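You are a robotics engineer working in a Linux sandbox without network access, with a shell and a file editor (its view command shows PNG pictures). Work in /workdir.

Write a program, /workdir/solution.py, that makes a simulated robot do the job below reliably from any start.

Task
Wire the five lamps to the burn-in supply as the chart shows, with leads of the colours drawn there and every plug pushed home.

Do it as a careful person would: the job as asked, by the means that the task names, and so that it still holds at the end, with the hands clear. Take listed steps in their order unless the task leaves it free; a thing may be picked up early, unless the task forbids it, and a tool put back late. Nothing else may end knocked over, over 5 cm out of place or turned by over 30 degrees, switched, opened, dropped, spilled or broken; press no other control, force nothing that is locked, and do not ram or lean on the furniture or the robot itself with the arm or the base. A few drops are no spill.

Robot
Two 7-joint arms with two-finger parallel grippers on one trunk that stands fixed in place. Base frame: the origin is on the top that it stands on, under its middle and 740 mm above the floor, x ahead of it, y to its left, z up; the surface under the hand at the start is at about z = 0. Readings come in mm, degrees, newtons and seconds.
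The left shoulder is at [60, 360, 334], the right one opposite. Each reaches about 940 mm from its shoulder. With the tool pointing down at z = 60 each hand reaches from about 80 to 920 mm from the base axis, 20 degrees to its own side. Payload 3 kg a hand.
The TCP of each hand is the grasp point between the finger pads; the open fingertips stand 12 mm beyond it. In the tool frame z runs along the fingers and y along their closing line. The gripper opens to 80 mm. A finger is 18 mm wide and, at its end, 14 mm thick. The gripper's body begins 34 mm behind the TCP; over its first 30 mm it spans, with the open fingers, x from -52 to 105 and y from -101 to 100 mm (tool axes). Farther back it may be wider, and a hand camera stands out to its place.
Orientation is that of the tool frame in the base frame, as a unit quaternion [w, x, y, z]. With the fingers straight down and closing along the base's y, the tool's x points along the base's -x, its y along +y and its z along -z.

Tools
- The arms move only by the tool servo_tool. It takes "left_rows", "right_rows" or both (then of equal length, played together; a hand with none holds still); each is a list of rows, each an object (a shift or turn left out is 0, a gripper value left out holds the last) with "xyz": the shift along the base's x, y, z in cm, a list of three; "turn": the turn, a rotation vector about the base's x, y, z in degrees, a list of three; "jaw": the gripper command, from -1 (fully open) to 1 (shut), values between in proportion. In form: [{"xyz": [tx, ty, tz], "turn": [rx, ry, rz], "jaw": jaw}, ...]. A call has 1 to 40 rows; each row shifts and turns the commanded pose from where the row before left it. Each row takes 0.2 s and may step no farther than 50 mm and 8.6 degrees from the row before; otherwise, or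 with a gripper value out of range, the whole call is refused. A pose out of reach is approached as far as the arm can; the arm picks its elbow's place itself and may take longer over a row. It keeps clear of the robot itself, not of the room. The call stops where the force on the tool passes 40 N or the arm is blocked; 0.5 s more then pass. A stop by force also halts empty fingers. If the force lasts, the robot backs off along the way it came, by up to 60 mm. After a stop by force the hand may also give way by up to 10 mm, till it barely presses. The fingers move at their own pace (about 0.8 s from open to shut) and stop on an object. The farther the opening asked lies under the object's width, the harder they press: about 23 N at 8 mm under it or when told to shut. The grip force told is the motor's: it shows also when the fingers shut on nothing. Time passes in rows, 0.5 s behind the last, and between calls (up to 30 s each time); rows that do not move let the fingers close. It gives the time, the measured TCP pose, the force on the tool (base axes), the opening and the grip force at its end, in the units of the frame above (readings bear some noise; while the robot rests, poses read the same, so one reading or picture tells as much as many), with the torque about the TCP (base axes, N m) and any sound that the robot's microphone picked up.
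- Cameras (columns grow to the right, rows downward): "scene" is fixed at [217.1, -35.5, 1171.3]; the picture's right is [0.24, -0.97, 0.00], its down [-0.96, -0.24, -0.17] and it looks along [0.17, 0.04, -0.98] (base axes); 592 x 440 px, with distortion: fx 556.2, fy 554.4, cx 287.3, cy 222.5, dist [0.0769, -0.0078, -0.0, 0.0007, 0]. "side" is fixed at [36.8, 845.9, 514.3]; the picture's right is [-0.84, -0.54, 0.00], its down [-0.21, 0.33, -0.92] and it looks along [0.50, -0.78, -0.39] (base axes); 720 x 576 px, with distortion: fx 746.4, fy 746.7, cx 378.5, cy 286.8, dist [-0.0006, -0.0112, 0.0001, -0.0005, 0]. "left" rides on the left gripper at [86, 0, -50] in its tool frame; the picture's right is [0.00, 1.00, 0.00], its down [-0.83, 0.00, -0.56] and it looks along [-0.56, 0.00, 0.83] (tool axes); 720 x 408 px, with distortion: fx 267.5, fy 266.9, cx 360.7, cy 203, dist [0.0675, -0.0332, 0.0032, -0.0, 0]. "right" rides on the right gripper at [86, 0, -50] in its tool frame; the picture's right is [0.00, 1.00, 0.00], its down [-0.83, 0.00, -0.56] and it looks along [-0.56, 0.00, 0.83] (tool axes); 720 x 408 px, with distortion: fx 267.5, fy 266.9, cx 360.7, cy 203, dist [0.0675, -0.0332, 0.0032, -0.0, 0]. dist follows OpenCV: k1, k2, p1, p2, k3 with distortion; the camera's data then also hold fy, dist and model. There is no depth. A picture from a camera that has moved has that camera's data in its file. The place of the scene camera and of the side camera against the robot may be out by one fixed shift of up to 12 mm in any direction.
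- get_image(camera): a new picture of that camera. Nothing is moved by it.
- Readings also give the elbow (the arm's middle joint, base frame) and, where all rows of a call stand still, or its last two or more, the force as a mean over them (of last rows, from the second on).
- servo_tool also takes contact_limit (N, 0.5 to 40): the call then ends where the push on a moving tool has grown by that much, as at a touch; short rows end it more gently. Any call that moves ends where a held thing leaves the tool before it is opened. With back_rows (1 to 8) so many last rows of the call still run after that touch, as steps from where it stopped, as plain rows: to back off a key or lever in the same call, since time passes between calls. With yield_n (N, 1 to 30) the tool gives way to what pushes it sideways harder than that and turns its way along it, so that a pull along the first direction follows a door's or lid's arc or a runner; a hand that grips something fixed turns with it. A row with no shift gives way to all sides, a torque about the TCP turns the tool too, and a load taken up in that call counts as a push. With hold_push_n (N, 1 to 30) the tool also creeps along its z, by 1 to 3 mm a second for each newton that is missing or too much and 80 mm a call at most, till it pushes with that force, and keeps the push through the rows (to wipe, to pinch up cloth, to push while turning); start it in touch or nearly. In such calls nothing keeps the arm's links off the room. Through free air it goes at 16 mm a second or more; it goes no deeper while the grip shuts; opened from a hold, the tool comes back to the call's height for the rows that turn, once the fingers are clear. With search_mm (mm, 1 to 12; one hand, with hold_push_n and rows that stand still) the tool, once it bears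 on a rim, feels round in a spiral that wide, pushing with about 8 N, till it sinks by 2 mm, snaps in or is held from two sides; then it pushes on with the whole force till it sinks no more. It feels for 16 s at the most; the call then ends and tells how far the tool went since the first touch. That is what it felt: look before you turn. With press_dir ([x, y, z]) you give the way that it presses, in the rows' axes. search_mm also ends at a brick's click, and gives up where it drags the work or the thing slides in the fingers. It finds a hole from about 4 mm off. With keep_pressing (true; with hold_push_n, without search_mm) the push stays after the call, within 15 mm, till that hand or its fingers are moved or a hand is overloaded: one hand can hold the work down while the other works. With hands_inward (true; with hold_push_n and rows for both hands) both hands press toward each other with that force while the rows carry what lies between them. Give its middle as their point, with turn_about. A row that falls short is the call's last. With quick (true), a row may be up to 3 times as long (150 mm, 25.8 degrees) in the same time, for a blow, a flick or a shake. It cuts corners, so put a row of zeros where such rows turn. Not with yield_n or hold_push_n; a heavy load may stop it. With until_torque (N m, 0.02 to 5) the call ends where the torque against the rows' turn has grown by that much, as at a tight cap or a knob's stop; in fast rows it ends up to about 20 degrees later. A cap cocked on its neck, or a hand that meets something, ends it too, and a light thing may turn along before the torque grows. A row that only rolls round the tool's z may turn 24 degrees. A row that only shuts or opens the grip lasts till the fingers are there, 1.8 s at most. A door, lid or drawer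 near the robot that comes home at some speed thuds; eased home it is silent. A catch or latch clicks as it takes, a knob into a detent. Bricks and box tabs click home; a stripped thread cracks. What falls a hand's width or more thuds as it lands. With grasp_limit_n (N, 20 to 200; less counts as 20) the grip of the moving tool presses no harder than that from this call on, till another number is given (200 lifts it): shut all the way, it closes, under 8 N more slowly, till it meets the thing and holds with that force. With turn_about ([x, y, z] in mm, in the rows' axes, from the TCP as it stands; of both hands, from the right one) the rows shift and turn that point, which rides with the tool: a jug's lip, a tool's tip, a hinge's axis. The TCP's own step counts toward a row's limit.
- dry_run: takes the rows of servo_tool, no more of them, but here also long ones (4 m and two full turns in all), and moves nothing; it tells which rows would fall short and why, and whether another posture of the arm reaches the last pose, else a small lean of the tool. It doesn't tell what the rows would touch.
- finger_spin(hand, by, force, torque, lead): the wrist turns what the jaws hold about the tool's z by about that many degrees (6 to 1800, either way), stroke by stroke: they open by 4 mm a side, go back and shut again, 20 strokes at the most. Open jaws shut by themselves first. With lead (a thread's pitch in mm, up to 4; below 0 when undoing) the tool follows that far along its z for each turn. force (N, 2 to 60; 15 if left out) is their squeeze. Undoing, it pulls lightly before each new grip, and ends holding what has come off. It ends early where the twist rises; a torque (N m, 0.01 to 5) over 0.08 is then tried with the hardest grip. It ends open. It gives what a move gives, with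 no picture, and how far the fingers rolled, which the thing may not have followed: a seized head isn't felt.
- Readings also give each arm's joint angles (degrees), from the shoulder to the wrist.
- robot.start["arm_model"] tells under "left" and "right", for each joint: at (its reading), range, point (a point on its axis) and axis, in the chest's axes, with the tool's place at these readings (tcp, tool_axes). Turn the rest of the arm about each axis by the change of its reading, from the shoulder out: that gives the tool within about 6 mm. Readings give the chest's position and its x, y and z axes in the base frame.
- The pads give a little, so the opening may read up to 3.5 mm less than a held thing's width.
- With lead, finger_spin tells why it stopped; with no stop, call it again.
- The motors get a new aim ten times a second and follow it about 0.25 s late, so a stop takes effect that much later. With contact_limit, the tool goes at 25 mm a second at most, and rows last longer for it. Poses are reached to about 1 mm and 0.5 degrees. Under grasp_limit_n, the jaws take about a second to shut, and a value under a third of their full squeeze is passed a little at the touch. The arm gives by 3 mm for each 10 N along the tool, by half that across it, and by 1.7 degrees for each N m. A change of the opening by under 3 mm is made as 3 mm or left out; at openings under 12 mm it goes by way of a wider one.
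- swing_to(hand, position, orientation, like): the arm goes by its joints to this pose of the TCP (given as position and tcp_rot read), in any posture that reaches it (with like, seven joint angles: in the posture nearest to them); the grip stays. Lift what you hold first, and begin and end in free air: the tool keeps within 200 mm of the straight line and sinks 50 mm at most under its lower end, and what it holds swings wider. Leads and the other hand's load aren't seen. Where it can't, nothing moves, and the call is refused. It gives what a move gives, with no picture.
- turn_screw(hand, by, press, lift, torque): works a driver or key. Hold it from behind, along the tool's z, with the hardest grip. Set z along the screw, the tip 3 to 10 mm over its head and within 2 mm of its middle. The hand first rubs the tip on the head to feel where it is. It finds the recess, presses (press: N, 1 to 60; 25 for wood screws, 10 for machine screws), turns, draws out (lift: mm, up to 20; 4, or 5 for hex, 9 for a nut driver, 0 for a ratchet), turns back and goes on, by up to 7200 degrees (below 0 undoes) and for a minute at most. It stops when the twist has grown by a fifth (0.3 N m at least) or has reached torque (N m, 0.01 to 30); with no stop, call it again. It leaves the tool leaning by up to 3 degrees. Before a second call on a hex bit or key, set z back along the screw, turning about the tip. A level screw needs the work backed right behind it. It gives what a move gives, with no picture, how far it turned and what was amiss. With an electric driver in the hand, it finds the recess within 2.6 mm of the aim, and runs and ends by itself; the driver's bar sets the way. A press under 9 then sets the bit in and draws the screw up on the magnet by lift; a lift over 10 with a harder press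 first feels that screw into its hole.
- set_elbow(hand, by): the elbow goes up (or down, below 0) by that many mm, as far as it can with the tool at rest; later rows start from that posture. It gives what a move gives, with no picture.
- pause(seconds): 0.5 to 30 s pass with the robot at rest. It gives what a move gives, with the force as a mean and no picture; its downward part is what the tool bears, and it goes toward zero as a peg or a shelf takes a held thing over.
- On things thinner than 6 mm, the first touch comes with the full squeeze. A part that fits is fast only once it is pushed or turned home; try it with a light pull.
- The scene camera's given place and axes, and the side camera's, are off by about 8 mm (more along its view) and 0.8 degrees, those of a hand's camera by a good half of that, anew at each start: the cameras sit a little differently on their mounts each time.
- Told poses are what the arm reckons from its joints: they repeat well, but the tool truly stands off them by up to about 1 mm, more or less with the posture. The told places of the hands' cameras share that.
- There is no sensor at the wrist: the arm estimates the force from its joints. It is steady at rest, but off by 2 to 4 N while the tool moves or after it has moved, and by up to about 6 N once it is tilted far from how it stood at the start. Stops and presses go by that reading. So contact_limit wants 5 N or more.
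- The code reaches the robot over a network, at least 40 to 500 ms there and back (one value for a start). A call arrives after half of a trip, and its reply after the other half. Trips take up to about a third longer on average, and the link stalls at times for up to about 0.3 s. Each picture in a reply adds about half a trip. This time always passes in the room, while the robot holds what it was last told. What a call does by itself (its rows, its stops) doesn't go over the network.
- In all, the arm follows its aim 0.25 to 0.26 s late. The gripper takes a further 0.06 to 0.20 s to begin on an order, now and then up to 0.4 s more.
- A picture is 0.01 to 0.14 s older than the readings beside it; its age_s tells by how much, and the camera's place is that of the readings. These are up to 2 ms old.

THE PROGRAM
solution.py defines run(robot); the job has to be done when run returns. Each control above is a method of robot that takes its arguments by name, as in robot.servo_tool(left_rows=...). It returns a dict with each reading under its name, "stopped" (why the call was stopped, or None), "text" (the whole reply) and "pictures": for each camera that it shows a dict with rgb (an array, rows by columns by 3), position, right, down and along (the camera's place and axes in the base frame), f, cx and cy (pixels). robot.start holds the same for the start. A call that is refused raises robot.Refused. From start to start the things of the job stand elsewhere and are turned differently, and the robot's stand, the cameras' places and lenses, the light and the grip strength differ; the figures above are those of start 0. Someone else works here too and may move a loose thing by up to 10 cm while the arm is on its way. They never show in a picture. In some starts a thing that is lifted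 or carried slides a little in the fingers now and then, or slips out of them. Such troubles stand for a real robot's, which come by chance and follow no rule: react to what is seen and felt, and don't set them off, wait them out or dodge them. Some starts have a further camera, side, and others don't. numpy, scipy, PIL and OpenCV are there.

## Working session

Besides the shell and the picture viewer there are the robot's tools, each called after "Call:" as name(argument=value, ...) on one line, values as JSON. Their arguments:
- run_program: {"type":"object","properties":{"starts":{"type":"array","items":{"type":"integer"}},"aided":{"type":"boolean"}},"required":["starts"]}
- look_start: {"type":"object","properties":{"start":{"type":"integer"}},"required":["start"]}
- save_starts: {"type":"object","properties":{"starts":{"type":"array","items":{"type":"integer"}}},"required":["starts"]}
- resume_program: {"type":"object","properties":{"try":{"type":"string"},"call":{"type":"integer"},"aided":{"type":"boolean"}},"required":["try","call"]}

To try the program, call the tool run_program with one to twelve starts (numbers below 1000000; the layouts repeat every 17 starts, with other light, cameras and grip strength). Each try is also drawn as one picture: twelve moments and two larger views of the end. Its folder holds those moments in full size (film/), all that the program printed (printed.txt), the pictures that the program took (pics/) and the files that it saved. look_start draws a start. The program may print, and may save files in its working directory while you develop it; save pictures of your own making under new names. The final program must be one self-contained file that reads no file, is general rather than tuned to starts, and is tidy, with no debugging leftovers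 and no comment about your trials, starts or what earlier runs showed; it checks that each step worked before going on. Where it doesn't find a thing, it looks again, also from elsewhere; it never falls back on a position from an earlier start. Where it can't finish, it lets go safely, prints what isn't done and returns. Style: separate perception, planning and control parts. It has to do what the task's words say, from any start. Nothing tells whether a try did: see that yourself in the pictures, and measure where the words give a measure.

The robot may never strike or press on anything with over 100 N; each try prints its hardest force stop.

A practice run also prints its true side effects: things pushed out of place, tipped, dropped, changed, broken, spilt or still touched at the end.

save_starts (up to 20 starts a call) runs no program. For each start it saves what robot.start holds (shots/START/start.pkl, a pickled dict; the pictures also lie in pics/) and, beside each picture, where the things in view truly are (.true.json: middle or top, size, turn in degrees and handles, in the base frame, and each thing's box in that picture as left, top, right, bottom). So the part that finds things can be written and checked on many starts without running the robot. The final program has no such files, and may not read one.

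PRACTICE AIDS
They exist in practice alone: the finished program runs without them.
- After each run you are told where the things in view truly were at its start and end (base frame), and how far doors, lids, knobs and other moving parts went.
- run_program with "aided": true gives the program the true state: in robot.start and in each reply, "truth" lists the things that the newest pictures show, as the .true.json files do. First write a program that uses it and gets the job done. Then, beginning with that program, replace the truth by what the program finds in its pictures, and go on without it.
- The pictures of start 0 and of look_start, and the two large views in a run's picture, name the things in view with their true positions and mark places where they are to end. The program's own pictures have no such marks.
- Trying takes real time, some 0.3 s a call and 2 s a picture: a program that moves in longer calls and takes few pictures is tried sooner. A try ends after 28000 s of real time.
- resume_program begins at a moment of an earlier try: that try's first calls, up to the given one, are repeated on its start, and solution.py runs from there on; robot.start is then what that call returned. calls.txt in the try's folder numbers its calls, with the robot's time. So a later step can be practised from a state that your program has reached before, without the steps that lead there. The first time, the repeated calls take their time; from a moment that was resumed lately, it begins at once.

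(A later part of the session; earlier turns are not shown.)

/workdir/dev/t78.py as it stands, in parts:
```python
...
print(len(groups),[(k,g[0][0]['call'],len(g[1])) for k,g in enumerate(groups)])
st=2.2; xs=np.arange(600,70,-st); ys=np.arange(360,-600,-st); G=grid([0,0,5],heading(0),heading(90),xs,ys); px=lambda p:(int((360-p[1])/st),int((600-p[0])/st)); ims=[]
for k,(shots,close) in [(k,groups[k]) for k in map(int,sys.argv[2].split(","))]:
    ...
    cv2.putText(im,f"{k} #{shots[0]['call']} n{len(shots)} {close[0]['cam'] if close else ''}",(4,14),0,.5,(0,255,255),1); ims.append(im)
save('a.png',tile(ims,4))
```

```bash
cd /workdir; cat src/20_plan.py
```

```text
# ----------------------------------------------------------------------------------------------------------------------
# Planning
# ----------------------------------------------------------------------------------------------------------------------


class Hold(namedtuple("Hold", "colour hand pose opening cost place yaw plug ahead", defaults=(0.0,))):
    """A hand's hold on what lies at a place, along a yaw: a plug, or a cable with the nearer plug so far ahead."""


class Task(namedtuple("Task", "cost hold way connects spot", defaults=(False, None))):
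    """A hold and a way to carry it: to the table, or to a socket, laying the lead's other plug on a spot."""


VARIANTS = sorted((abs(aside) / 20 + abs(skew) / 15, aside, skew)
                  for aside in (0, 8, -8, 16, -16, 25, -25) for skew in (0, 12, -12, 24, -24))
HAND_POINTS = np.vstack([
    lattice(np.linspace(-30, 30, 5), np.linspace(-101, 101, 17), (-34,)),
    lattice((-30, 30), np.linspace(-101, 101, 7), (-70, -135)),
    lattice((-52,), np.linspace(-40, 40, 9), (-36, -70, -110)),
    lattice((55, 80, 105), (-18, 18), (-34, -70)),
    [70 * heading(yaw) - z * UP for yaw in range(0, 360, 45) for z in (170, 250)]])


def hand_clearance(poses, solids, opening=GRASP_OPENING):
    """For each pose, how far the hand stays from the solids."""
    half = opening / 2
    shape = np.vstack([HAND_POINTS, lattice((-9, 9), (-half - 14, -half, half, half + 14), (11, -8)),
                       lattice((-11, 11), (-half - 26, half + 26), (-22,))])
    points = np.array([shape @ pose.axes.T + pose.xyz for pose in poses]).reshape(-1, len(shape), 3)
    return np.min([solid.clearance(points).min(axis=1) for solid in solids], axis=0)


def from_shoulder(hand, pose):
    """Range, bearing and height of the wrist from the shoulder."""
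    offset = pose.xyz - WRIST * pose.axes[:, 2] - SHOULDER * [1, SIDE[hand], 1]
    return np.hypot(*offset[:2]), bearing(offset), offset[2]


def wound(hand, pose):
    """The same pose, with its yaw counted the way round that this wrist can turn."""
    azimuth = from_shoulder(hand, pose)[1]
    return pose._replace(yaw=azimuth + SIDE[hand] * (wrap(SIDE[hand] * (pose.yaw - azimuth) + 45) - 45))


def reach_margin(hand, pose):
    """Roughly by how many mm a pose, and the way down to it, lie within the arm's range."""
    distance, azimuth, height = from_shoulder(hand, pose)
    twist = SIDE[hand] * (wound(hand, pose).yaw - azimuth)
    folded = np.hypot(max(distance - 88, 0), max(height, 0)) - 192
    stretched = 700 - np.hypot(distance - 88, max(abs(height), 150))
    across = np.interp(distance, [450, 650], [85, 72]) + SIDE[hand] * azimuth
    return min(folded, distance - 200, stretched, 2 * (twist + 200), 2 * (105 - twist), 8 * across,
               4 * (95 - abs(azimuth)))


def aloof(hand, pose, berth):
    """The pose, pushed away from the other arm's shoulder if it lies nearer to it than the berth."""
    away = (pose.xyz - SHOULDER * [1, -SIDE[hand], 1]) * [1, 1, 0]
    return pose.shifted(away * (berth / np.linalg.norm(away) - 1)) if np.linalg.norm(away) < berth else pose


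def arc(hand, start, goal):
    """Poses from start to goal that go round the shoulders and not across them."""
    shoulder = SHOULDER * [1, SIDE[hand], 0]
    first, last = (np.array([np.hypot(*(pose.xyz - shoulder)[:2]), bearing(pose.xyz - shoulder), pose.xyz[2],
                             pose.yaw, pose.pitch]) for pose in (start, goal))
    count = int(max(np.linalg.norm(goal.xyz - start.xyz) / 110, abs(goal.yaw - start.yaw) / 31)) + 1
    between = [Pose(shoulder + distance * heading(azimuth) + z * UP, yaw, pitch)
               for distance, azimuth, z, yaw, pitch in np.linspace(first, last, count + 1)[1:-1]]
    return [aloof(hand, pose, LOW_BERTH) for pose in between] + [goal]


def ascent(hand, pose, height):
    """Poses that rise from a pose to a height, bearing away from the other arm's shoulder near the top."""
    clear, z = aloof(hand, pose, HIGH_BERTH), pose.xyz[2]
    if clear is pose or height <= OVER_LAMPS:
        return [pose.at_height(height)]
    return [pose.at_height(max(OVER_LAMPS, z)), clear.at_height(max(OVER_LAMPS + 60, z)), clear.at_height(height)]


def hoist(hand, pose, height):
    """Poses that lift a whole lead to a height, and on till others that hang on it fall off."""
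    rise = ascent(hand, pose, height)
    inward = -heading(from_shoulder(hand, rise[-1])[1])
    tops = [rise[-1].shifted(HOIST * UP + shift * inward) for shift in range(0, 201, 20)]
    return rise + [top for top in tops if reach_margin(hand, top) > 20][:1]


def raised(hand, pose, height):
    """The pose, raised toward a height as far as the arm reaches."""
    higher = (pose.at_height(z) for z in np.arange(height, pose.xyz[2], -20.0))
    return next((top for top in higher if reach_margin(hand, top) > 20), pose)


def retraced(way, place):
    """The poses of a way that come before a place on it, the last one first."""
    gaps = [np.linalg.norm(line(start.xyz, goal.xyz) - place, axis=1).min() for start, goal in zip(way, way[1:])]
    return way[int(np.argmin(gaps or [0]))::-1]


def crowding(pose, opening, marks, beyond=16.0):
    """How many marks lie where the fingers would close, or so far beyond their inner faces."""
    local = Frame(*pose.xyz[:2], pose.yaw).local(marks)
    return int(((np.abs(local[:, 0]) < 13) & (np.abs(local[:, 1]) < opening / 2 + beyond)).sum())


def grasp_pose(xyz, yaw):
    """The pose in which the fingers stand round a plug that lies at a place."""
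    return Pose(np.r_[(xyz - GRASP_BEHIND * heading(yaw))[:2], GRASP_HEIGHT], yaw)


def pinch_pose(xyz, yaw, pitch):
    """The pose in which the fingers' lowest edge stands just over the table at a place."""
    tip = np.array([-8.0 * np.sign(pitch), 0.0, 12.0])
    return Pose(np.r_[xyz[:2], 1.0] - Pose(xyz, yaw, pitch).axes @ tip, yaw, pitch)


def comfort_of(ease):
    """The worth of a place for a plug that the hand can take by so many mm. A plug lands up to 25 mm off its aim."""
    return 2 * np.minimum(ease, 40) + 3 * np.minimum(ease - 25, 0)


def outline(plug):
    """Points along both sides of a plug."""
    along = line(plug.xyz - PLUG_BACK * heading(plug.yaw), plug.xyz + 20 * heading(plug.yaw), 3.0)
    return np.vstack([along + side * heading(plug.yaw + 90) for side in (-5, 5)])


def bend_side(scene, plug):
    """1 where the lead bends round to the plug's left, -1 where to its right."""
    local = Frame(*plug.xyz[:2], plug.yaw).local(scene.cable_of(plug))
    steps = np.diff(local[:, :2], axis=0)
    if len(steps) < 40:
        return np.sign(np.median(Frame(*plug.xyz[:2], plug.yaw).local(scene.marks[plug.colour])[:, 1]))
    return -np.sign(np.sum(wrap(np.diff([bearing(step) for step in steps]))[20:45]))


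class Planner:
    """Chooses what to take hold of and where to put it."""

    def __init__(self, supplies, chart, wiring):
        self.supplies, self.wiring = supplies, wiring
        self.supply = supplies["left"]
        self.fixed = supply_solids(self.supply) + [chart_solid(chart)] + ROBOT_SOLIDS
        self.in_socket = {end: Solid(self.supply.world(self.socket(*end) + box((-42, -9, -9), (0, 9, 9))))
                          for end in product(COLOURS, SOCKETS)}
        self.plugged = {}       # the ends that are home, as (colour, row), in order, with the hand that put each in
        self.failures = []      # the holds that went wrong
        self.used_spots = []    # where leads were laid, as (colour, place)
        self.on_top = None      # the lead that was moved last
        self.stuck = []         # the leads that are being freed
        self.overhangs = []     # pairs of leads, the first of which was found hanging before the other's socket

    def socket(self, colour, row):
        return SOCKETS[row][self.wiring[colour][row]]

    def solids(self):
        return self.fixed + [self.in_socket[end] for end in self.plugged]

    def next_row(self, colour):
        return "lamp" if (colour, "supply") in self.plugged else "supply"

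    def undone(self):
        return [colour for colour in COLOURS if any((colour, row) not in self.plugged for row in SOCKETS)]

    def blockers(self, colour):
        """The other leads whose supply sockets are still empty and lie under this one's finished loop."""
        first, last = sorted(self.wiring[colour].values())
        return [lead for lead in COLOURS if lead != colour and (lead, "supply") not in self.plugged
                and (first <= self.wiring[lead]["supply"] <= last or (colour, lead) in self.overhangs)]

    def overhang(self, scene, colour):
        """The finished lead whose loop hangs right before this one's supply socket, or None."""
        foot = self.supply.world(self.socket(colour, "supply") * [0, 1, 0] + PLUG_RADIUS * UP)
        gaps = {lead: scene.tree([lead]).query(foot, 4)[0][-1] for lead in COLOURS if lead not in self.undone()}
        return min((lead for lead in gaps if gaps[lead] < 30), key=gaps.get, default=None)

    def waits(self, colour):
        """0 if a lead could be wired straight through, 1 if it would wait for others that can, else 2."""
        filled, blockers = {colour}, self.blockers(colour)
        for _ in COLOURS:
            filled |= {lead for lead in COLOURS if filled.issuperset(self.blockers(lead))}
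        return bool(blockers) + (not filled.issuperset(blockers))

    def begun(self):
        """The leads that have one end plugged in."""
        return [colour for colour in self.undone() if self.anchor(colour) is not None]

    def awaited(self):
        """The leads that those which are begun have to wait for, directly or not."""
        leads = set(self.begun())
        for _ in COLOURS:
            leads |= {lead for colour in leads for lead in self.blockers(colour)}
        return [colour for colour in COLOURS if colour in leads and colour not in self.begun()]

    def wanted(self, any_lead=False):
        """The leads to choose from now.

        A lamp's cable would hang in the way of the supply sockets under it, so these are filled first.
        Apart from that, a lead that is begun is finished before others are.
        """
        ready = [colour for colour in self.begun() if self.next_row(colour) == "supply" or not self.blockers(colour)]
        free = [colour for colour in self.undone() if colour not in self.begun()]
        stuck = [colour for colour in self.undone() if colour in self.stuck]
        return stuck or ready or (free if any_lead else self.awaited() or free)

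    def delay(self, scene, colour):
        """The cost of doing this lead before the others. Leads that lie waiting get tangled, so few should."""
        if colour in self.begun():
            return -6.0 * (colour == self.on_top)
        x, y, _ = self.supply.local(scene.marks[colour]).T
        in_the_way = np.sum((x > -170) & (x < 0) & (np.abs(y) < 215)) > 60
        crossed = scene.touches(colour, [lead for lead in self.undone() if lead != colour], 6.0)
        aside = bool(self.begun()) and colour not in self.awaited()
        waiting = self.waits(colour) * (1.5 + 3 * bool(self.begun()) + 1.5 * crossed)
        return waiting + 5 * aside - 6 * in_the_way - 4 * (colour == self.on_top)

    def to_unplug(self, scene):
        """The end to pull out where no lead can be taken, or None: the last one laid over them, then their own."""
        def reluctance(end):
            hold = self.seated_hold(*end, [self.plugged[end]])
            return self.bad_luck(hold.hand, hold.place), hold.colour not in self.stuck

        leads = self.wanted()
        ends = [(colour, row) for colour, row in reversed(self.plugged)
                if (row == "lamp" or (colour, "lamp") not in self.plugged)
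                and (colour in leads or scene.touches(colour, leads, 25.0))]
        return min(ends, key=reluctance, default=None)

    def anchor(self, colour):
        """Where the cable leaves the lead's plugged end, or None."""
        for row in SOCKETS:
            if (colour, row) in self.plugged:
                return self.supply.world(self.socket(colour, row) - [PLUG_FRONT + PLUG_END, 0, 0])
        return None

    def seat(self, hand, colour, back=0.0, up=0.0, row=None):
        """The hand's pose with a plug of the lead home, the next one if no row is given; or so far back and up."""
        offset = [-PLUG_FRONT - GRASP_BEHIND - back, 0, GRASP_HEIGHT - PLUG_RADIUS + up]
        supply = self.supplies[hand]
        return Pose(supply.world(self.socket(colour, row or self.next_row(colour)) + offset), supply.yaw)

    def seated_hold(self, colour, row, hands=HANDS):
        """A hold on a plug that is in its socket, by that one of the hands which reaches it best."""
        hand = max(hands, key=lambda hand: reach_margin(hand, self.seat(hand, colour, STAND_OFF, row=row)))
        pose = self.seat(hand, colour, back=4.0, row=row)
        return Hold(colour, hand, pose, GRASP_OPENING, 0.0, pose.xyz, pose.yaw, Plug(colour, pose.xyz, pose.yaw, 1.0))

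    def hands_for(self, colour):
        """The hands that reach the lead's next socket."""
        return [hand for hand in HANDS if reach_margin(hand, self.seat(hand, colour, STAND_OFF)) > 0]

    def lookouts(self, hand, front, wide):
        """Poses from which a hand surveys its side of the table, each with the corners of the patch that it maps."""
        (x, y, _), side = self.supply.origin, SIDE[hand]
        stops = [(pose_at(x - 60, y, 380, 0, 25), (60, x + 60), 0, 420)] if front else []
        stops.append((pose_at(x + 50, y + 350 * side, 380, -90 * side, 20), (100, 730), 390, 240))
        if wide:
            stops.append((pose_at(x + 260, y + 250 * side, 380, 0, 25), (x, 780), 250, 300))
            stops.append((pose_at(x + 50, y + 560 * side, 380, -90 * side, 25), (60, 730), 570, 160))
        return [(pose, (near, y + out * side - half), (far, y + out * side + half))
                for pose, (near, far), out, half in stops]

    def inspection(self, hand):
        """Poses from which a hand sees the supply's plugs from above and close by."""
        supply = self.supplies[hand]
        return [Pose(supply.world([46 + 18 * (-1) ** count, SIDE[hand] * y, INSPECTION_HEIGHT]), supply.yaw, 10)
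                for count, y in enumerate(range(-150, 151, 50))]

    def inspector(self):
        """The hand that reaches these poses better."""
        return max(HANDS, key=lambda hand: min(reach_margin(hand, pose) for pose in self.inspection(hand)))

    def bad_luck(self, hand, place):
        """How often a hold near this place has failed."""
        return sum((1.0 if hand == hold.hand else 0.5) for hold in self.failures
                   if np.linalg.norm((hold.place - place)[:2]) < 15)

    def elusive(self, colour):
        """Whether most of the last holds that failed were on this lead."""
        return sum(hold.colour == colour for hold in self.failures[-3:]) >= 2

    def times_laid(self, colour, spot, last=0):
< truncated lines 284-285 >
...and np.linalg.norm(spot - old) < 100 for lead, old in self.used_spots[-last:])

    def ease(self, poses, hands, opening=GRASP_OPENING):
        """For each pose, by roughly how many mm the best of the hands can take it."""
        reach = [max(reach_margin(hand, pose) for hand in hands) for pose in poses]
        return np.minimum(reach, hand_clearance(poses, self.solids(), opening) - CLEARANCE)

    def hold_at(self, scene, colour, hand, square, place, plug=None, exact=False):
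        """The best hold on what lies at a place, or None.

        Where the square pose has no room, wide-open fingers come down askew or off to a side, and turn it or draw it
        along as they shut. A cable that they would catch together with a plug makes that hold a poor one.
        """
        solids, best = self.solids(), None
        if reach_margin(hand, square) < -30 or hand_clearance([square], solids)[0] < -35:
            return None
        bodies = np.vstack([NOWHERE] + [outline(neighbour) for neighbour in scene.plugs if neighbour is not plug])
        own = scene.marks[colour]
        marks = np.vstack([scene.others(colour), own[np.abs(Frame(*place[:2], square.yaw).local(own)[:, 1]) > 12]])
        for cost, aside, skew in VARIANTS:
            if best and best.cost < cost or exact and cost > 1.25:
                break
            yaw = square.yaw + skew
            pose = wound(hand, square._replace(yaw=yaw).shifted(aside * heading(yaw + 90)))
            opening = min(GRASP_OPENING + 2 * abs(aside) + abs(skew) / 3, 79)
            reach = reach_margin(hand, pose)
            if reach < 0 or crowding(pose, opening, bodies):
                continue
            room = hand_clearance([pose], solids, opening)[0] - CLEARANCE
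            if room > 0:
                clutter = crowding(pose, opening, marks)
                catches = crowding(pose, opening, marks, 6.0) > 15
                cost += min(clutter / 5, 3) + 2 * catches if plug else clutter / 3
                cost += max(0, 1 - reach / 50) + max(0, 0.5 - room / 20)
                if not best or cost < best.cost:
                    best = Hold(colour, hand, pose, opening, cost, place, square.yaw, plug)
        return best and best._replace(cost=best.cost + 3 * self.bad_luck(hand, place))

    def grasp(self, scene, plug, hand, exact):
        """The best hold on a plug, or None. One that is to push the plug home has to be exact."""
        hold = self.hold_at(scene, plug.colour, hand, grasp_pose(plug.xyz, plug.yaw), plug.xyz, plug, exact)
        return hold and hold._replace(cost=hold.cost + 4 * (1 - plug.score))

    def pinch(self, scene, colour, hand, near, yaw, pitch):
        """The best hold on a lead's cable where it passes nearest to a place, or None."""
        piece = scene.piece(colour, near)
        if not piece:
            return None
        middle, along, blur = piece
        hold = self.hold_at(scene, colour, hand, pinch_pose(middle, yaw + wrap(2 * (along - yaw)) / 2, pitch), middle)
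        return hold and hold._replace(cost=hold.cost + 1 + abs(pitch) / 25 + 4 * max(0, blur - 0.15))

    def grasps(self, scene, colour):
        """Holds on a lead's loose plugs that the same hand can then push home, the best first."""
        free, holds = self.anchor(colour) is None, []
        for plug in scene.plugs_of(colour)[:2 if free else 1]:
            against_bend = free and bend_side(scene, plug) * self.socket(colour, "supply")[1] < 0
            options = [self.grasp(scene, plug, hand, True) for hand in self.hands_for(colour)]
            holds += [hold._replace(cost=hold.cost + 0.5 * against_bend) for hold in options if hold]
        return sorted(holds, key=lambda hold: hold.cost)

    def free_lane(self, lane):
        """Whether a lead can lie along these points: on the open table and clear of what stands on it."""
        points = lane * [1, 1, 0] + PLUG_RADIUS * UP
        return (on_open_table(self.supply, points, 60.0).all() and WORK_AREA.clearance(points).max() < 0
                and min(solid.clearance(points).min() for solid in self.fixed) > 20)

    def hanging_pose(self, spot):
        """The hand's pose that hangs a lead's free plug over a spot."""
        return Pose(np.r_[spot[:2] + HANG_BEHIND * heading(self.supply.yaw)[:2], HANG_HEIGHT], self.supply.yaw)

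    def parking(self, scene, hold):
        """A few costs and spots for the free plug of a lead whose other one goes to the supply, the best first.

        The cable is laid nearly taut, as a slack one curls up and draws the plug back.
        """
        socket = self.socket(hold.colour, "supply") * [0, 1, 0] + PLUG_RADIUS * UP
        tail, front = self.supply.world(socket + [[-38, 0, 0], [-120, 0, 0]])
        marks, side = cKDTree(scene.others(hold.colour)), bend_side(scene, hold.plug)
        plugs = scene.other_plugs(hold.colour)
        loose = scene.tree(colour for colour in self.undone() if colour != hold.colour)
        loops = scene.tree(colour for colour in COLOURS if colour not in self.undone())
        blockers = [self.socket(lead, "supply")[1] - socket[1] for lead in self.blockers(hold.colour)]
        ranked = []
        for angle, length in product(np.arange(60.0, 301.0, 2.5), np.arange(240.0, 341.0, 25.0)):
            spot = tail + length * heading(self.supply.yaw + angle)
            lane, way = line(spot, front), heading(bearing(spot - front))
            if reach_margin(hold.hand, self.hanging_pose(spot)) < 0 or not self.free_lane(lane):
                continue
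            landings = [grasp_pose(spot - short * way - 14 * self.supply.axes[:, 0], bearing(way))
                        for short in (10, 28, 46)]
            comfort = comfort_of(self.ease(landings, HANDS)).mean()
            room = np.minimum(marks.query([pose.xyz for pose in landings])[0], 60)
            natural, used = side * np.sin(np.radians(angle)) > 0, self.times_laid(hold.colour, spot)
            covers, tangles = loose.query(lane)[0].min() < 15, np.sum(loops.query(lane)[0] < 30)
            passes = sum(offset * np.sin(np.radians(angle)) > 0 for offset in blockers)
            worth = (comfort + room.mean() + min(plugs.query(lane)[0].min(), 50) + 10 * natural + 0.5 * length
                     - 60 * used - (180 if blockers else 15) * covers - 6 * tangles - 30 * passes
                     - 25 * np.sum(room[:2] < 20))
            ranked.append((max(0, 340 - worth) / 60 - worth / 1000, spot))
        return sorted(ranked, key=lambda pair: pair[0])[:16:4]

    def round_supply(self, hand, start, goal, high=False):
        """Poses from start to goal that lead a hanging lead past the supply's front and not over it.

        The high way keeps the start's height till it is over the goal, so that the lead passes over the wired ones.
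        """
        ends, poses = self.supply.local([start.xyz, goal.xyz]), []
        for y in np.array([-1.0, 1.0]) * np.sign(ends[1, 1] - ends[0, 1]) * SUPPLY_BERTH[1]:
            part = (y - ends[0, 1]) / (ends[1, 1] - ends[0, 1] or np.inf)
            x, _, z = ends[0] + part * (ends[1] - ends[0])
            if 0 < part < 1 and x > SUPPLY_BERTH[0]:
                corner = self.supply.world([SUPPLY_BERTH[0], y, min(z, HANG_HEIGHT)])
                poses.append(Pose(corner, start.yaw + part * (goal.yaw - start.yaw), start.pitch))
        stops = [start, *(pose for pose in poses if reach_margin(hand, pose) > 0), goal]
        way = [pose for leg in zip(stops, stops[1:]) for pose in arc(hand, *leg)]
        return [*(raised(hand, pose, start.xyz[2]) for pose in way), goal] if high else way

    def carry_way(self, hold, spot, high=False):
        """Poses that bring a held plug over its socket, laying the other one on the spot, if any, on the way."""
        hand, over = hold.hand, self.seat(hold.hand, hold.colour, STAND_OFF, 60)
        if spot is None:
            top = hold.pose.at_height(130)
            return [top, *self.round_supply(hand, top, over)]
        rise, hanging = hoist(hand, hold.pose, HANG_HEIGHT), self.hanging_pose(spot)
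        down = hanging.at_height(HANG_HEIGHT - 80)
        return [*rise, *self.round_supply(hand, rise[-1], hanging, high), down, *arc(hand, down, over)]

    def connections(self, scene, colour, worst):
        """Tasks that take a plug of this lead to its socket, the best first."""
        tasks = []
        for hold in (hold for hold in self.grasps(scene, colour) if hold.cost < worst):
            spots = (self.parking(scene, hold) or [(4.0, None)]) if self.anchor(colour) is None else [(0.0, None)]
            for cost, spot in spots:
                way, seat = self.carry_way(hold, spot), self.seat(hold.hand, colour, STAND_OFF)
                if hand_clearance(way, self.fixed).min() > 0:
                    tasks.append(Task(hold.cost + cost, hold, [*way, seat], True, spot))
        return sorted(tasks, key=lambda task: task.cost)

    def handles(self, scene, colour):
        """Holds by which a lead can be laid elsewhere: on a loose plug, or on the cable near one."""
        free = self.anchor(colour) is None
        holds = [self.grasp(scene, plug, hand, False)
                 for plug in scene.plugs_of(colour)[:2 if free else 1] for hand in HANDS]
        for piece in filter(None, (scene.piece(colour, place) for place in thinned(scene.marks[colour], 16.0))):
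            middle, yaw, _ = piece
            length, yaw = min((scene.length_to_plug(colour, middle, way), way) for way in (yaw, yaw + 180))
            doubt = length > CABLE_LENGTH * 0.6
            if length < 45 or length > 160 and not free:
                continue
            for hand, sign, pitch in product(HANDS, (1, -1), PINCH_PITCHES):
                hold = self.pinch(scene, colour, hand, middle, yaw + 90 - 90 * sign, pitch)
                if hold:
                    holds.append(hold._replace(ahead=sign * (60.0 if doubt else length),
                                               cost=hold.cost + (3 if doubt else length / 100)))
        return sorted(filter(None, holds), key=lambda hold: hold.cost)

    def landings(self, scene, colour):
        """Poses in which a loose plug of this lead would lie well to be grasped, each with its worth."""
        anchor = self.anchor(colour)
        if anchor is None:
            poses = [pose_at(x, y, PLUG_RADIUS, yaw) for x in range(200, 551, 50)
                     for y in range(-600, 601, 50) for yaw in range(-180, 180, 30)]
            roots = [pose.xyz - 300 * heading(pose.yaw) for pose in poses]
        else:
            tail = anchor * [1, 1, 0] + PLUG_RADIUS * UP
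            front = self.supply.world([-120, self.supply.local(tail)[1], PLUG_RADIUS])
            spots = [tail + length * heading(self.supply.yaw + angle)
                     for angle in range(60, 301, 10) for length in (320, 280, 240)]
            poses, roots = [Pose(spot, bearing(spot - front)) for spot in spots], [front] * len(spots)
        ease = self.ease([grasp_pose(pose.xyz, pose.yaw) for pose in poses], self.hands_for(colour))
        marks, plugs, found = cKDTree(scene.others(colour)), scene.other_plugs(colour), []
        for pose, root, margin in zip(poses, roots, ease):
            lane = line(pose.xyz, root)
            if margin > 0 and scene.seen(pose.xyz[None])[0] and self.free_lane(lane):
                gaps = marks.query(lane)[0]
                found.append((comfort_of(margin) + 1.5 * min(gaps[0], 50) + min(plugs.query(lane)[0].min(), 40)
                              - 2 * (gaps < 15).sum() - 50 * (gaps[0] < 25) - 40 * self.times_laid(colour, pose.xyz)
                              + 0.3 * min(0, 480 - np.abs(lane[:, 1]).max()), pose))
        return found

    def laying_way(self, hold, start, landing):
        """Poses that lift a hold and lay the lead out so that its nearer plug comes down at the landing; or none."""
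        hand, slack, way = hold.hand, abs(hold.ahead), heading(landing.yaw)
        place = landing.xyz - max(slack - CABLE_RECOIL, 0) * way
        yaw = landing.yaw + 180 * (hold.ahead < 0)
        goal = wound(hand, pose_at(*place[:2], hold.pose.xyz[2] + 1, yaw, hold.pose.pitch))
        dangling = goal.shifted(0.9 * max(slack - 60, 0) * way + max(slack, 40) * UP)
        anchor = self.anchor(hold.colour)
        if anchor is None:
            height = max(HANG_HEIGHT - slack, dangling.xyz[2])
            over = dangling.shifted(-0.8 * (height - dangling.xyz[2]) * way).at_height(height)
        else:
            over = dangling.at_height(max(dangling.xyz[2], TOW_HEIGHT))
        if min(reach_margin(hand, pose) for pose in (over, dangling, goal)) < 10:
            return []
        rise = (hoist if anchor is None else ascent)(hand, start, max(over.xyz[2], start.xyz[2] + 60))
        poses = [*rise, *self.round_supply(hand, rise[-1], over, anchor is None), *arc(hand, over, dangling), goal]
        if anchor is not None:
            tether = max(CABLE_LENGTH - slack - 20, np.linalg.norm(start.xyz - anchor) + 15)
            if max(np.linalg.norm(pose.xyz - anchor) for pose in poses) > tether:
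                return []
        return poses if hand_clearance(poses[1:], self.solids()).min() > 0 else []

    def layings(self, hold, start, landings):
        """Landings with the ways to them, the best first."""
        def worth(entry):
            value, pose = entry
            twist = wound(hold.hand, pose._replace(yaw=pose.yaw + 180 * (hold.ahead < 0))).yaw - start.yaw
            return value - 0.05 * np.linalg.norm(pose.xyz - start.xyz) - 0.15 * abs(twist)

        for entry in sorted(landings, key=worth, reverse=True):
            way = self.laying_way(hold, start, entry[1])
            if way:
                yield worth(entry), entry[1], way

    def moves(self, scene, colour, worst):
        """Tasks that lay this lead out afresh, the best first; none to a place that it keeps springing back from."""
        holds = [hold for hold in self.handles(scene, colour) if hold.cost < worst + 1]
        landings = [(worth, pose) for worth, pose in (self.landings(scene, colour) if holds else [])
                    if self.times_laid(colour, pose.xyz, MOST_REPEATS) < MOST_REPEATS]
        for first in range(0, min(len(holds), 48), 12):
            options = [(25 * hold.cost - worth, Task(hold.cost + MOVING_COST, hold, way))
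                       for hold in holds[first:first + 12]
                       for worth, _, way in islice(self.layings(hold, hold.pose, landings), 2)]
            yield from (task for _, task in sorted(options, key=lambda option: option[0]))

    def tasks(self, scene, leads, worst):
        """What can be done with these leads now, the most promising first."""
        def ranked(colour):
            delay = self.delay(scene, colour)
            for task in chain(self.connections(scene, colour, worst), self.moves(scene, colour, worst)):
                yield task._replace(cost=task.cost + delay)

        return merge(*map(ranked, leads), key=lambda task: task.cost)
```

View /workdir/v/a.png

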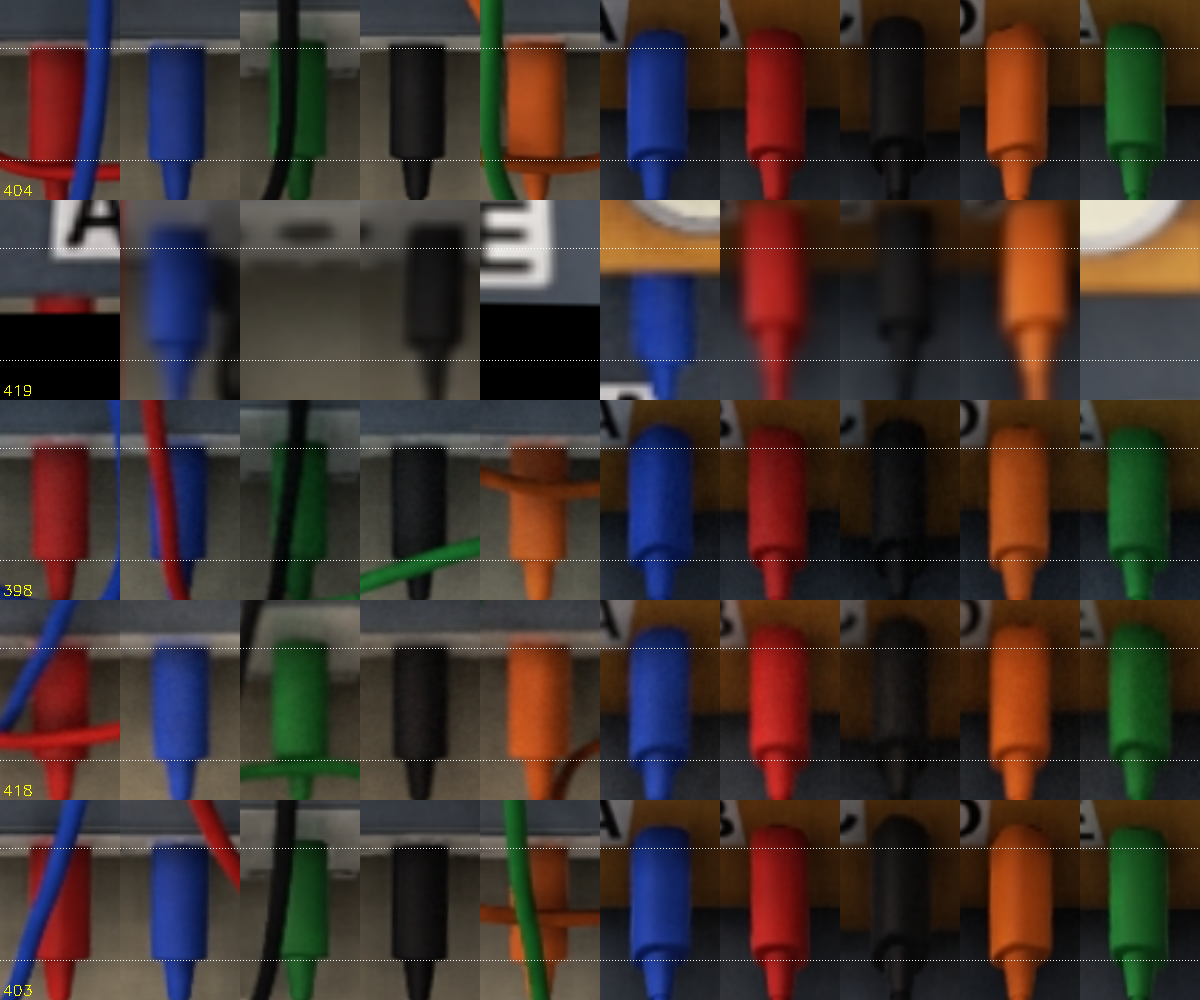

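```bash
cd /workdir/dev; sleep 1; sed "s/save('a.png'/save('b.png'/" t78.py > t78b.py; timeout 200 python t78b.py 079_start419 0 | tail -3; cat ../src/30_arms.py; sed -n 1,110p ../src/00_head.py
```

```text
78 78
14 [(0, 28, 1), (1, 59, 1), (2, 90, 1), (3, 120, 1), (4, 150, 1), (5, 178, 1), (6, 206, 2), (7, 235, 1), (8, 265, 1), (9, 296, 1), (10, 323, 0), (11, 331, 1), (12, 370, 0), (13, 378, 0)]
# ----------------------------------------------------------------------------------------------------------------------
# Control
# ----------------------------------------------------------------------------------------------------------------------


class Arms:
    """Moves the hands, keeps their commanded poses and takes their pictures."""

    def __init__(self, robot):
        self.robot = robot
        self.state = robot.start
        self.mounts = {hand: np.zeros(6) for hand in HANDS}
        self.aim, self.aim_axes = {}, {}
        self.heard = Counter()
        for hand in HANDS:
            self.adopt(hand)

    def position(self, hand):
        return np.array(self.state[hand + "_position"], float)

    def axes(self, hand):
        w, x, y, z = self.state[hand + "_tcp_rot"]
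        return Rotation.from_quat([x, y, z, w]).as_matrix()

    def opening(self, hand):
        return self.state[hand + "_gripper_width"]

    def force(self, hand):
        return np.linalg.norm(self.state[hand + "_contact_force"])

    def adopt(self, hand):
        """Take the measured pose as the commanded one."""
        axes = self.axes(hand)
        yaw, pitch, _ = Rotation.from_matrix(axes @ FINGERS_DOWN).as_euler("ZYX", degrees=True)
        self.aim[hand] = wound(hand, Pose(self.position(hand), yaw, pitch))
        self.aim_axes[hand] = axes

    def note(self, reply):
        """Keep a reply's readings, and count the plugs that were heard to snap in or pop out."""
        self.state = reply
        for report in reply["text"].splitlines():
            if report.startswith("heard"):
                self.heard.update(re.findall("snap|pop", report))

    def steps(self, hand, poses, stride, spin):
        """Rows through the poses, each with the pose at which it ends."""
        start, axes, steps = self.aim[hand], self.aim_axes[hand], []
        for goal in poses:
            shift = np.asarray(goal.xyz, float) - start.xyz
            yaw, pitch = goal.yaw - start.yaw, goal.pitch - start.pitch
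            count = int(np.ceil(max(np.linalg.norm(shift) / stride, np.hypot(yaw, pitch) / spin, 1e-6)))
            for part in np.arange(1, count + 1) / count:
                pose = Pose(start.xyz + part * shift, start.yaw + part * yaw, start.pitch + part * pitch)
                rotation = Rotation.from_matrix(pose.axes @ axes.T).as_rotvec(degrees=True)
                rows = int(np.linalg.norm(rotation) / (spin + 0.5)) + 1
                row = {"xyz": (shift / count / rows / 10).tolist(), "turn": (rotation / rows).tolist()}
                steps += [(row, pose)] * rows
                axes = pose.axes
            start = goal
        return steps

    def reaches(self, hand, rows):
        """Whether the arm could go through the rows. Ways too long to be tried out pass."""
        try:
            return "fall short" not in self.robot.dry_run(**{hand + "_rows": rows})["text"]
        except self.robot.Refused:
            return True

    def can(self, hand, *poses):
        """Whether the arm could go through the poses from where it is."""
        return self.reaches(hand, [row for row, _ in self.steps(hand, poses, 150.0, 32.0)[:40]])

    def move(self, hand, *poses, opening=None, stride=40.0, spin=8.0, rest=1, **options):
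        """Go through the poses. Tells whether the hand got there without being stopped."""
        steps = self.steps(hand, poses, stride, spin)
        steps += [({"xyz": [0, 0, 0]}, poses[-1] if poses else self.aim[hand])] * rest
        jaw = {} if opening is None else {"jaw": 1 - opening / 40.0}
        for first in range(0, len(steps), 40):
            batch = steps[first:first + 40]
            self.note(self.robot.servo_tool(**{hand + "_rows": [{**row, **jaw} for row, _ in batch]}, **options))
            goal, text = batch[-1][1], self.state["text"]
            if self.state["stopped"] or "out of reach" in text or "is now the measured" in text:
                self.adopt(hand)
                return False
            if poses:
                self.aim[hand], self.aim_axes[hand] = goal, goal.axes
        if np.linalg.norm(self.position(hand) - self.aim[hand].xyz) > 3 and self.force(hand) < 5:
            self.adopt(hand)
        return True

    def shut(self, hand):
        """Shut the fingers, in small steps at a plug's width so that they don't strike one that cannot give way."""
        widths = [width for width in (21.0, 17.5, 14.0) if width < self.opening(hand) - 3] + [0.0] * 4
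        self.note(self.robot.servo_tool(**{hand + "_rows": [{"jaw": 1 - width / 40.0} for width in widths]}))
        if self.state["stopped"]:
            self.adopt(hand)

    def press(self, hand, direction, force, *poses, **options):
        """Push with a force along a direction, while going through the poses."""
        self.move(hand, *poses, hold_push_n=force, press_dir=direction.tolist(), **options)
        self.adopt(hand)

    def roll(self, hand, degrees):
        """Roll the hand to both sides, if the arm can, so that a cable lying over a finger slides off."""
        axis, rolls = heading(self.aim[hand].yaw), np.repeat([8.0, 0.0, -8.0], [degrees // 8, 4, degrees // 8])
        sides = [[{"turn": (side * roll * axis).tolist()} for roll in rolls] for side in (1, -1)]
        if all(self.reaches(hand, rows) for rows in sides):
            for rows in sides:
                self.note(self.robot.servo_tool(**{hand + "_rows": rows}))
            self.adopt(hand)

    def trails_lead(self, hand):
        """Whether a lead is seen to hang from the hand, which turns a little for that."""
        first, pose = self.look(hand), self.aim[hand]
        self.move(hand, pose._replace(yaw=pose.yaw - np.copysign(24, pose.yaw)), rest=2)
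        return hangs_from_fingers(first, self.look(hand))

    def shed(self, hand):
        """Raise the open hand and rid it of any lead. One that clings is tipped off where there is room for that."""
        self.move(hand, *ascent(hand, self.aim[hand]._replace(pitch=0.0), TRAVEL_HEIGHT + 20), opening=80)
        self.roll(hand, 48)
        for degrees in (72, 88):
            if not self.trails_lead(hand):
                break
            self.move(hand, *self.way_to(hand, pose_at(265, 0, 265)))
            self.roll(hand, degrees)

    def way_to(self, hand, goal):
        """Poses that lead up, over everything on the table and down to a goal."""
        start, goal = self.aim[hand], wound(hand, goal)
        up, down = (ascent(hand, pose, max(pose.xyz[2], TRAVEL_HEIGHT)) for pose in (start, goal))
        return [*up, *arc(hand, up[-1], down[-1]), *down[-2::-1], goal]

    def travel(self, hand, goal, opening=None):
        """Take an empty hand to a pose; from a fresh posture if it falls short."""
        self.park(other(hand))
        if self.move(hand, *self.way_to(hand, goal), opening=opening):
            return True
        self.park(hand)
        return self.move(hand, *self.way_to(hand, goal), opening=opening)

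    def park(self, hand):
        """Swing an arm out to its own side, elbow up."""
        side = SIDE[hand]
        place = Pose(np.array([170.0, 770.0 * side, 560.0]), 30.0 * side)
        if np.linalg.norm(self.aim[hand].xyz - place.xyz) < 10:
            return
        if self.aim[hand].xyz[2] < TRAVEL_HEIGHT + 10:
            self.move(hand, *ascent(hand, self.aim[hand], TRAVEL_HEIGHT + 20))
        x, y, z, w = Rotation.from_matrix(place.axes).as_quat()
        try:
            self.note(self.robot.swing_to(hand=hand, position=place.xyz.tolist(), orientation=[w, x, y, z],
                                          like=[-75, -25, 0, 110, 0, 95, -45]))
            self.adopt(hand)
        except self.robot.Refused:
            self.move(hand, *self.way_to(hand, place))

    def raise_elbow(self, hand):
        with suppress(self.robot.Refused):
            self.note(self.robot.set_elbow(hand=hand, by=300))

    def look(self, hand):
        picture = self.robot.get_image(camera=hand)["pictures"][hand]
        return View(picture, self.mounts[hand])


"""Wire the five lamps to the burn-in supply as the chart shows.

The chart is read and the supply is located with the hands' cameras. Then, over and over, the table is mapped, a plug
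is chosen, grasped after a second look from close by, and pressed into its socket till it is heard to snap in.
A lead whose plugs cannot be grasped is first laid out afresh. At the end all ten plugs are checked.

Lengths are in mm, angles in degrees and forces in newtons, in the robot's base frame unless said otherwise.
"""
import re
from collections import Counter, namedtuple
from contextlib import suppress
from heapq import merge
from itertools import chain, islice, product

import cv2
import numpy as np
from scipy.ndimage import map_coordinates, maximum_filter1d
from scipy.optimize import least_squares, minimize
from scipy.spatial import ConvexHull, cKDTree
from scipy.spatial.transform import Rotation

UP, NOWHERE = np.array([0.0, 0.0, 1.0]), np.zeros((0, 3))

# The robot.
HANDS = ("left", "right")
SIDE = {"left": 1, "right": -1}
SHOULDER, WRIST = np.array([60.0, 360.0, 334.0]), 210.0
FINGERS_DOWN = np.diag([-1.0, 1.0, -1.0])
FINGERTIP_FROM_CAMERA = np.array([0.0, 28.0, 94.0])

# The supply and its lamps, in its own frame: from the foot of its front face's middle, x into the face.
SOCKET_PITCH, SOCKET_RADIUS = 65.0, 7.0
SOCKETS = {
    "supply": np.array([[0.0, SOCKET_PITCH * (2 - i), 40.0] for i in range(5)]),
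    "lamp": np.array([[80.0, SOCKET_PITCH * (2 - i), 98.0] for i in range(5)]),
}
LENS_X, LENS_Z, LENS_RADIUS = 109.0, 132.0, 19.0
TABLE_HALF_WIDTH, TABLE_BEHIND_SUPPLY = 740.0, 275.0

# The chart: its lean, the pitch of its columns, and how far up its face the lamps' tiles and the lines' ends are.
CHART_LEAN, CHART_PITCH, CHART_TILES = np.radians(28.0), 66.7, 229.0
CHART_STUBS = {"lamp": 191.0, "supply": 86.0}

# The leads. Hues and saturations are relative to the background; a plug's lengths count from its body's middle.
COLOURS = ("red", "orange", "green", "blue", "black")
HUES = np.array([0.0, -28.0, -145.0, 103.0])
EDGE_SATURATIONS = (0.55, 0.6, 0.36, 0.63)
PLUG_RADIUS, PLUG_FRONT, PLUG_BACK, PLUG_END, PIN = 7.0, 14.0, 12.0, 24.0, 10.0
CABLE_LENGTH, CABLE_RADIUS, SHADOW_WIDTH, TRACE_STEP = 400.0, 2.0, 6.0, 6.0

# Holds: how the fingers are set, what they read with a plug or a cable between them, and what a hold may cost.
GRASP_OPENING, GRASP_HEIGHT, GRASP_BEHIND = 28.0, 14.5, 2.0
PINCH_PITCHES = (0.0, -15.0, 18.0, 32.0)
PLUG_WIDTHS, CABLE_WIDTHS = (12.0, 14.9), (0.7, 4.4)
FAIR_GRASP, WORST_GRASP, MOVING_COST = 4.0, 6.5, 2.0

# Ways: their heights, and their distances from things, from the other arm's shoulder and from the supply.
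LOOK_HEIGHT, TOW_HEIGHT, INSPECTION_HEIGHT, OVER_LAMPS, TRAVEL_HEIGHT = 110.0, 110.0, 160.0, 180.0, 320.0
HANG_HEIGHT, HANG_BEHIND, HOIST = 440.0, 55.0, 140.0
CABLE_DROP, CABLE_RECOIL = 88.0, 42.0
CLEARANCE, STAND_OFF = 4.0, 26.0
LOW_BERTH, HIGH_BERTH, SUPPLY_BERTH = 275.0, 330.0, (-40.0, 200.0)

# Pushes, and how far a plug stands out at the most when it is home, and at the least with a cable pinched behind it.
SNAG_FORCE, PUSH_FORCE, YIELD_FORCE = 12.0, 22.0, 2.0
HOME_GAP, PINCH_GAP = 0.8, 2.0

# How many steps the job may take, and how often in a row a lead may be laid at the same place.
MOST_STEPS, MOST_REPEATS = 90, 4


# ----------------------------------------------------------------------------------------------------------------------
# Geometry
# ----------------------------------------------------------------------------------------------------------------------


def other(hand):
    return HANDS[1 - HANDS.index(hand)]


def turn(axis, degrees):
    """The matrix of a turn about "y" or "z"."""
    c, s = np.cos(np.radians(degrees)), np.sin(np.radians(degrees))
    return np.array([[c, -s, 0], [s, c, 0], [0, 0, 1]] if axis == "z" else [[c, 0, s], [0, 1, 0], [-s, 0, c]])


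def heading(yaw):
    return np.array([np.cos(np.radians(yaw)), np.sin(np.radians(yaw)), 0.0])


def bearing(vector):
    return float(np.degrees(np.arctan2(vector[1], vector[0])))


def wrap(degrees):
    return (degrees + 180.0) % 360.0 - 180.0


class Frame:
    """A frame standing on the table: an origin and a turn about the vertical."""

    def __init__(self, x, y, yaw):
        self.origin, self.yaw = np.array([x, y, 0.0]), yaw
        self.axes = turn("z", yaw)

    def world(self, points):
        return np.asarray(points, float) @ self.axes.T + self.origin

    def local(self, points):
        return (np.asarray(points, float) - self.origin) @ self.axes
```

```bash
cd /workdir/dev; sed -i 's/xs=np.arange(600,70,-st); ys=np.arange(360,-600,-st)/xs=np.arange(600,40,-st); ys=np.arange(520,-520,-st)/; s/px=lambda p:(int((360-p\[1\])/px=lambda p:(int((520-p[1])/; s/tile(ims,4)/tile(ims,3)/' t78b.py; timeout 200 python t78b.py 079_start419 0,1,2,3,4,5,6,7,8,9,10,11,12,13 | tail -3; sed -n 320,392p ../runs/079_start419/calls.txt | tr '\n' ';'
```

```text
78 78
14 [(0, 28, 1), (1, 59, 1), (2, 90, 1), (3, 120, 1), (4, 150, 1), (5, 178, 1), (6, 206, 2), (7, 235, 1), (8, 265, 1), (9, 296, 1), (10, 323, 0), (11, 331, 1), (12, 370, 0), (13, 378, 0)]
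320 1167.7 s servo_tool;321 1169.4 s servo_tool;322 1172.0 s servo_tool;323 1172.1 s get_image;324 1176.0 s servo_tool;325 1176.1 s get_image;326 1179.1 s swing_to;327 1184.3 s servo_tool;328 1184.5 s get_image;329 1187.8 s swing_to;330 1195.3 s servo_tool;331 1195.4 s get_image;332 1199.2 s servo_tool;333 1199.4 s get_image;334 1203.3 s servo_tool;335 1203.4 s get_image;336 1207.2 s servo_tool;337 1207.4 s get_image;338 1210.0 s swing_to;339 1216.0 s servo_tool;340 1216.1 s get_image;341 1220.0 s servo_tool;342 1220.1 s get_image;343 1223.9 s servo_tool;344 1224.1 s get_image;345 1226.8 s swing_to;346 1227.9 s dry_run;347 1236.7 s servo_tool;348 1238.3 s servo_tool;349 1238.5 s get_image;350 1240.5 s servo_tool;351 1241.8 s servo_tool;352 1245.2 s servo_tool;353 1247.6 s servo_tool;354 1265.3 s servo_tool;355 1268.5 s servo_tool;356 1270.5 s servo_tool;357 1277.9 s servo_tool;358 1279.5 s servo_tool;359 1282.0 s servo_tool;360 1284.4 s servo_tool;361 1286.1 s servo_tool;362 1287.3 s servo_tool;363 1288.5 s servo_tool;364 1290.6 s servo_tool;365 1294.2 s servo_tool;366 1297.9 s servo_tool;367 1299.9 s servo_tool;368 1301.6 s servo_tool;369 1304.2 s servo_tool;370 1304.4 s get_image;371 1308.2 s servo_tool;372 1308.3 s get_image;373 1311.9 s swing_to;374 1317.2 s servo_tool;375 1317.3 s get_image;376 1320.0 s swing_to;377 1327.4 s servo_tool;378 1327.6 s get_image;379 1331.4 s servo_tool;380 1331.5 s get_image;381 1335.4 s servo_tool;382 1335.6 s get_image;383 1339.4 s servo_tool;384 1339.5 s get_image;385 1342.1 s swing_to;386 1347.4 s servo_tool;387 1347.5 s get_image;388 1351.4 s servo_tool;389 1351.5 s get_image;390 1355.3 s servo_tool;391 1355.5 s get_image;392 1358.2 s swing_to;
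```

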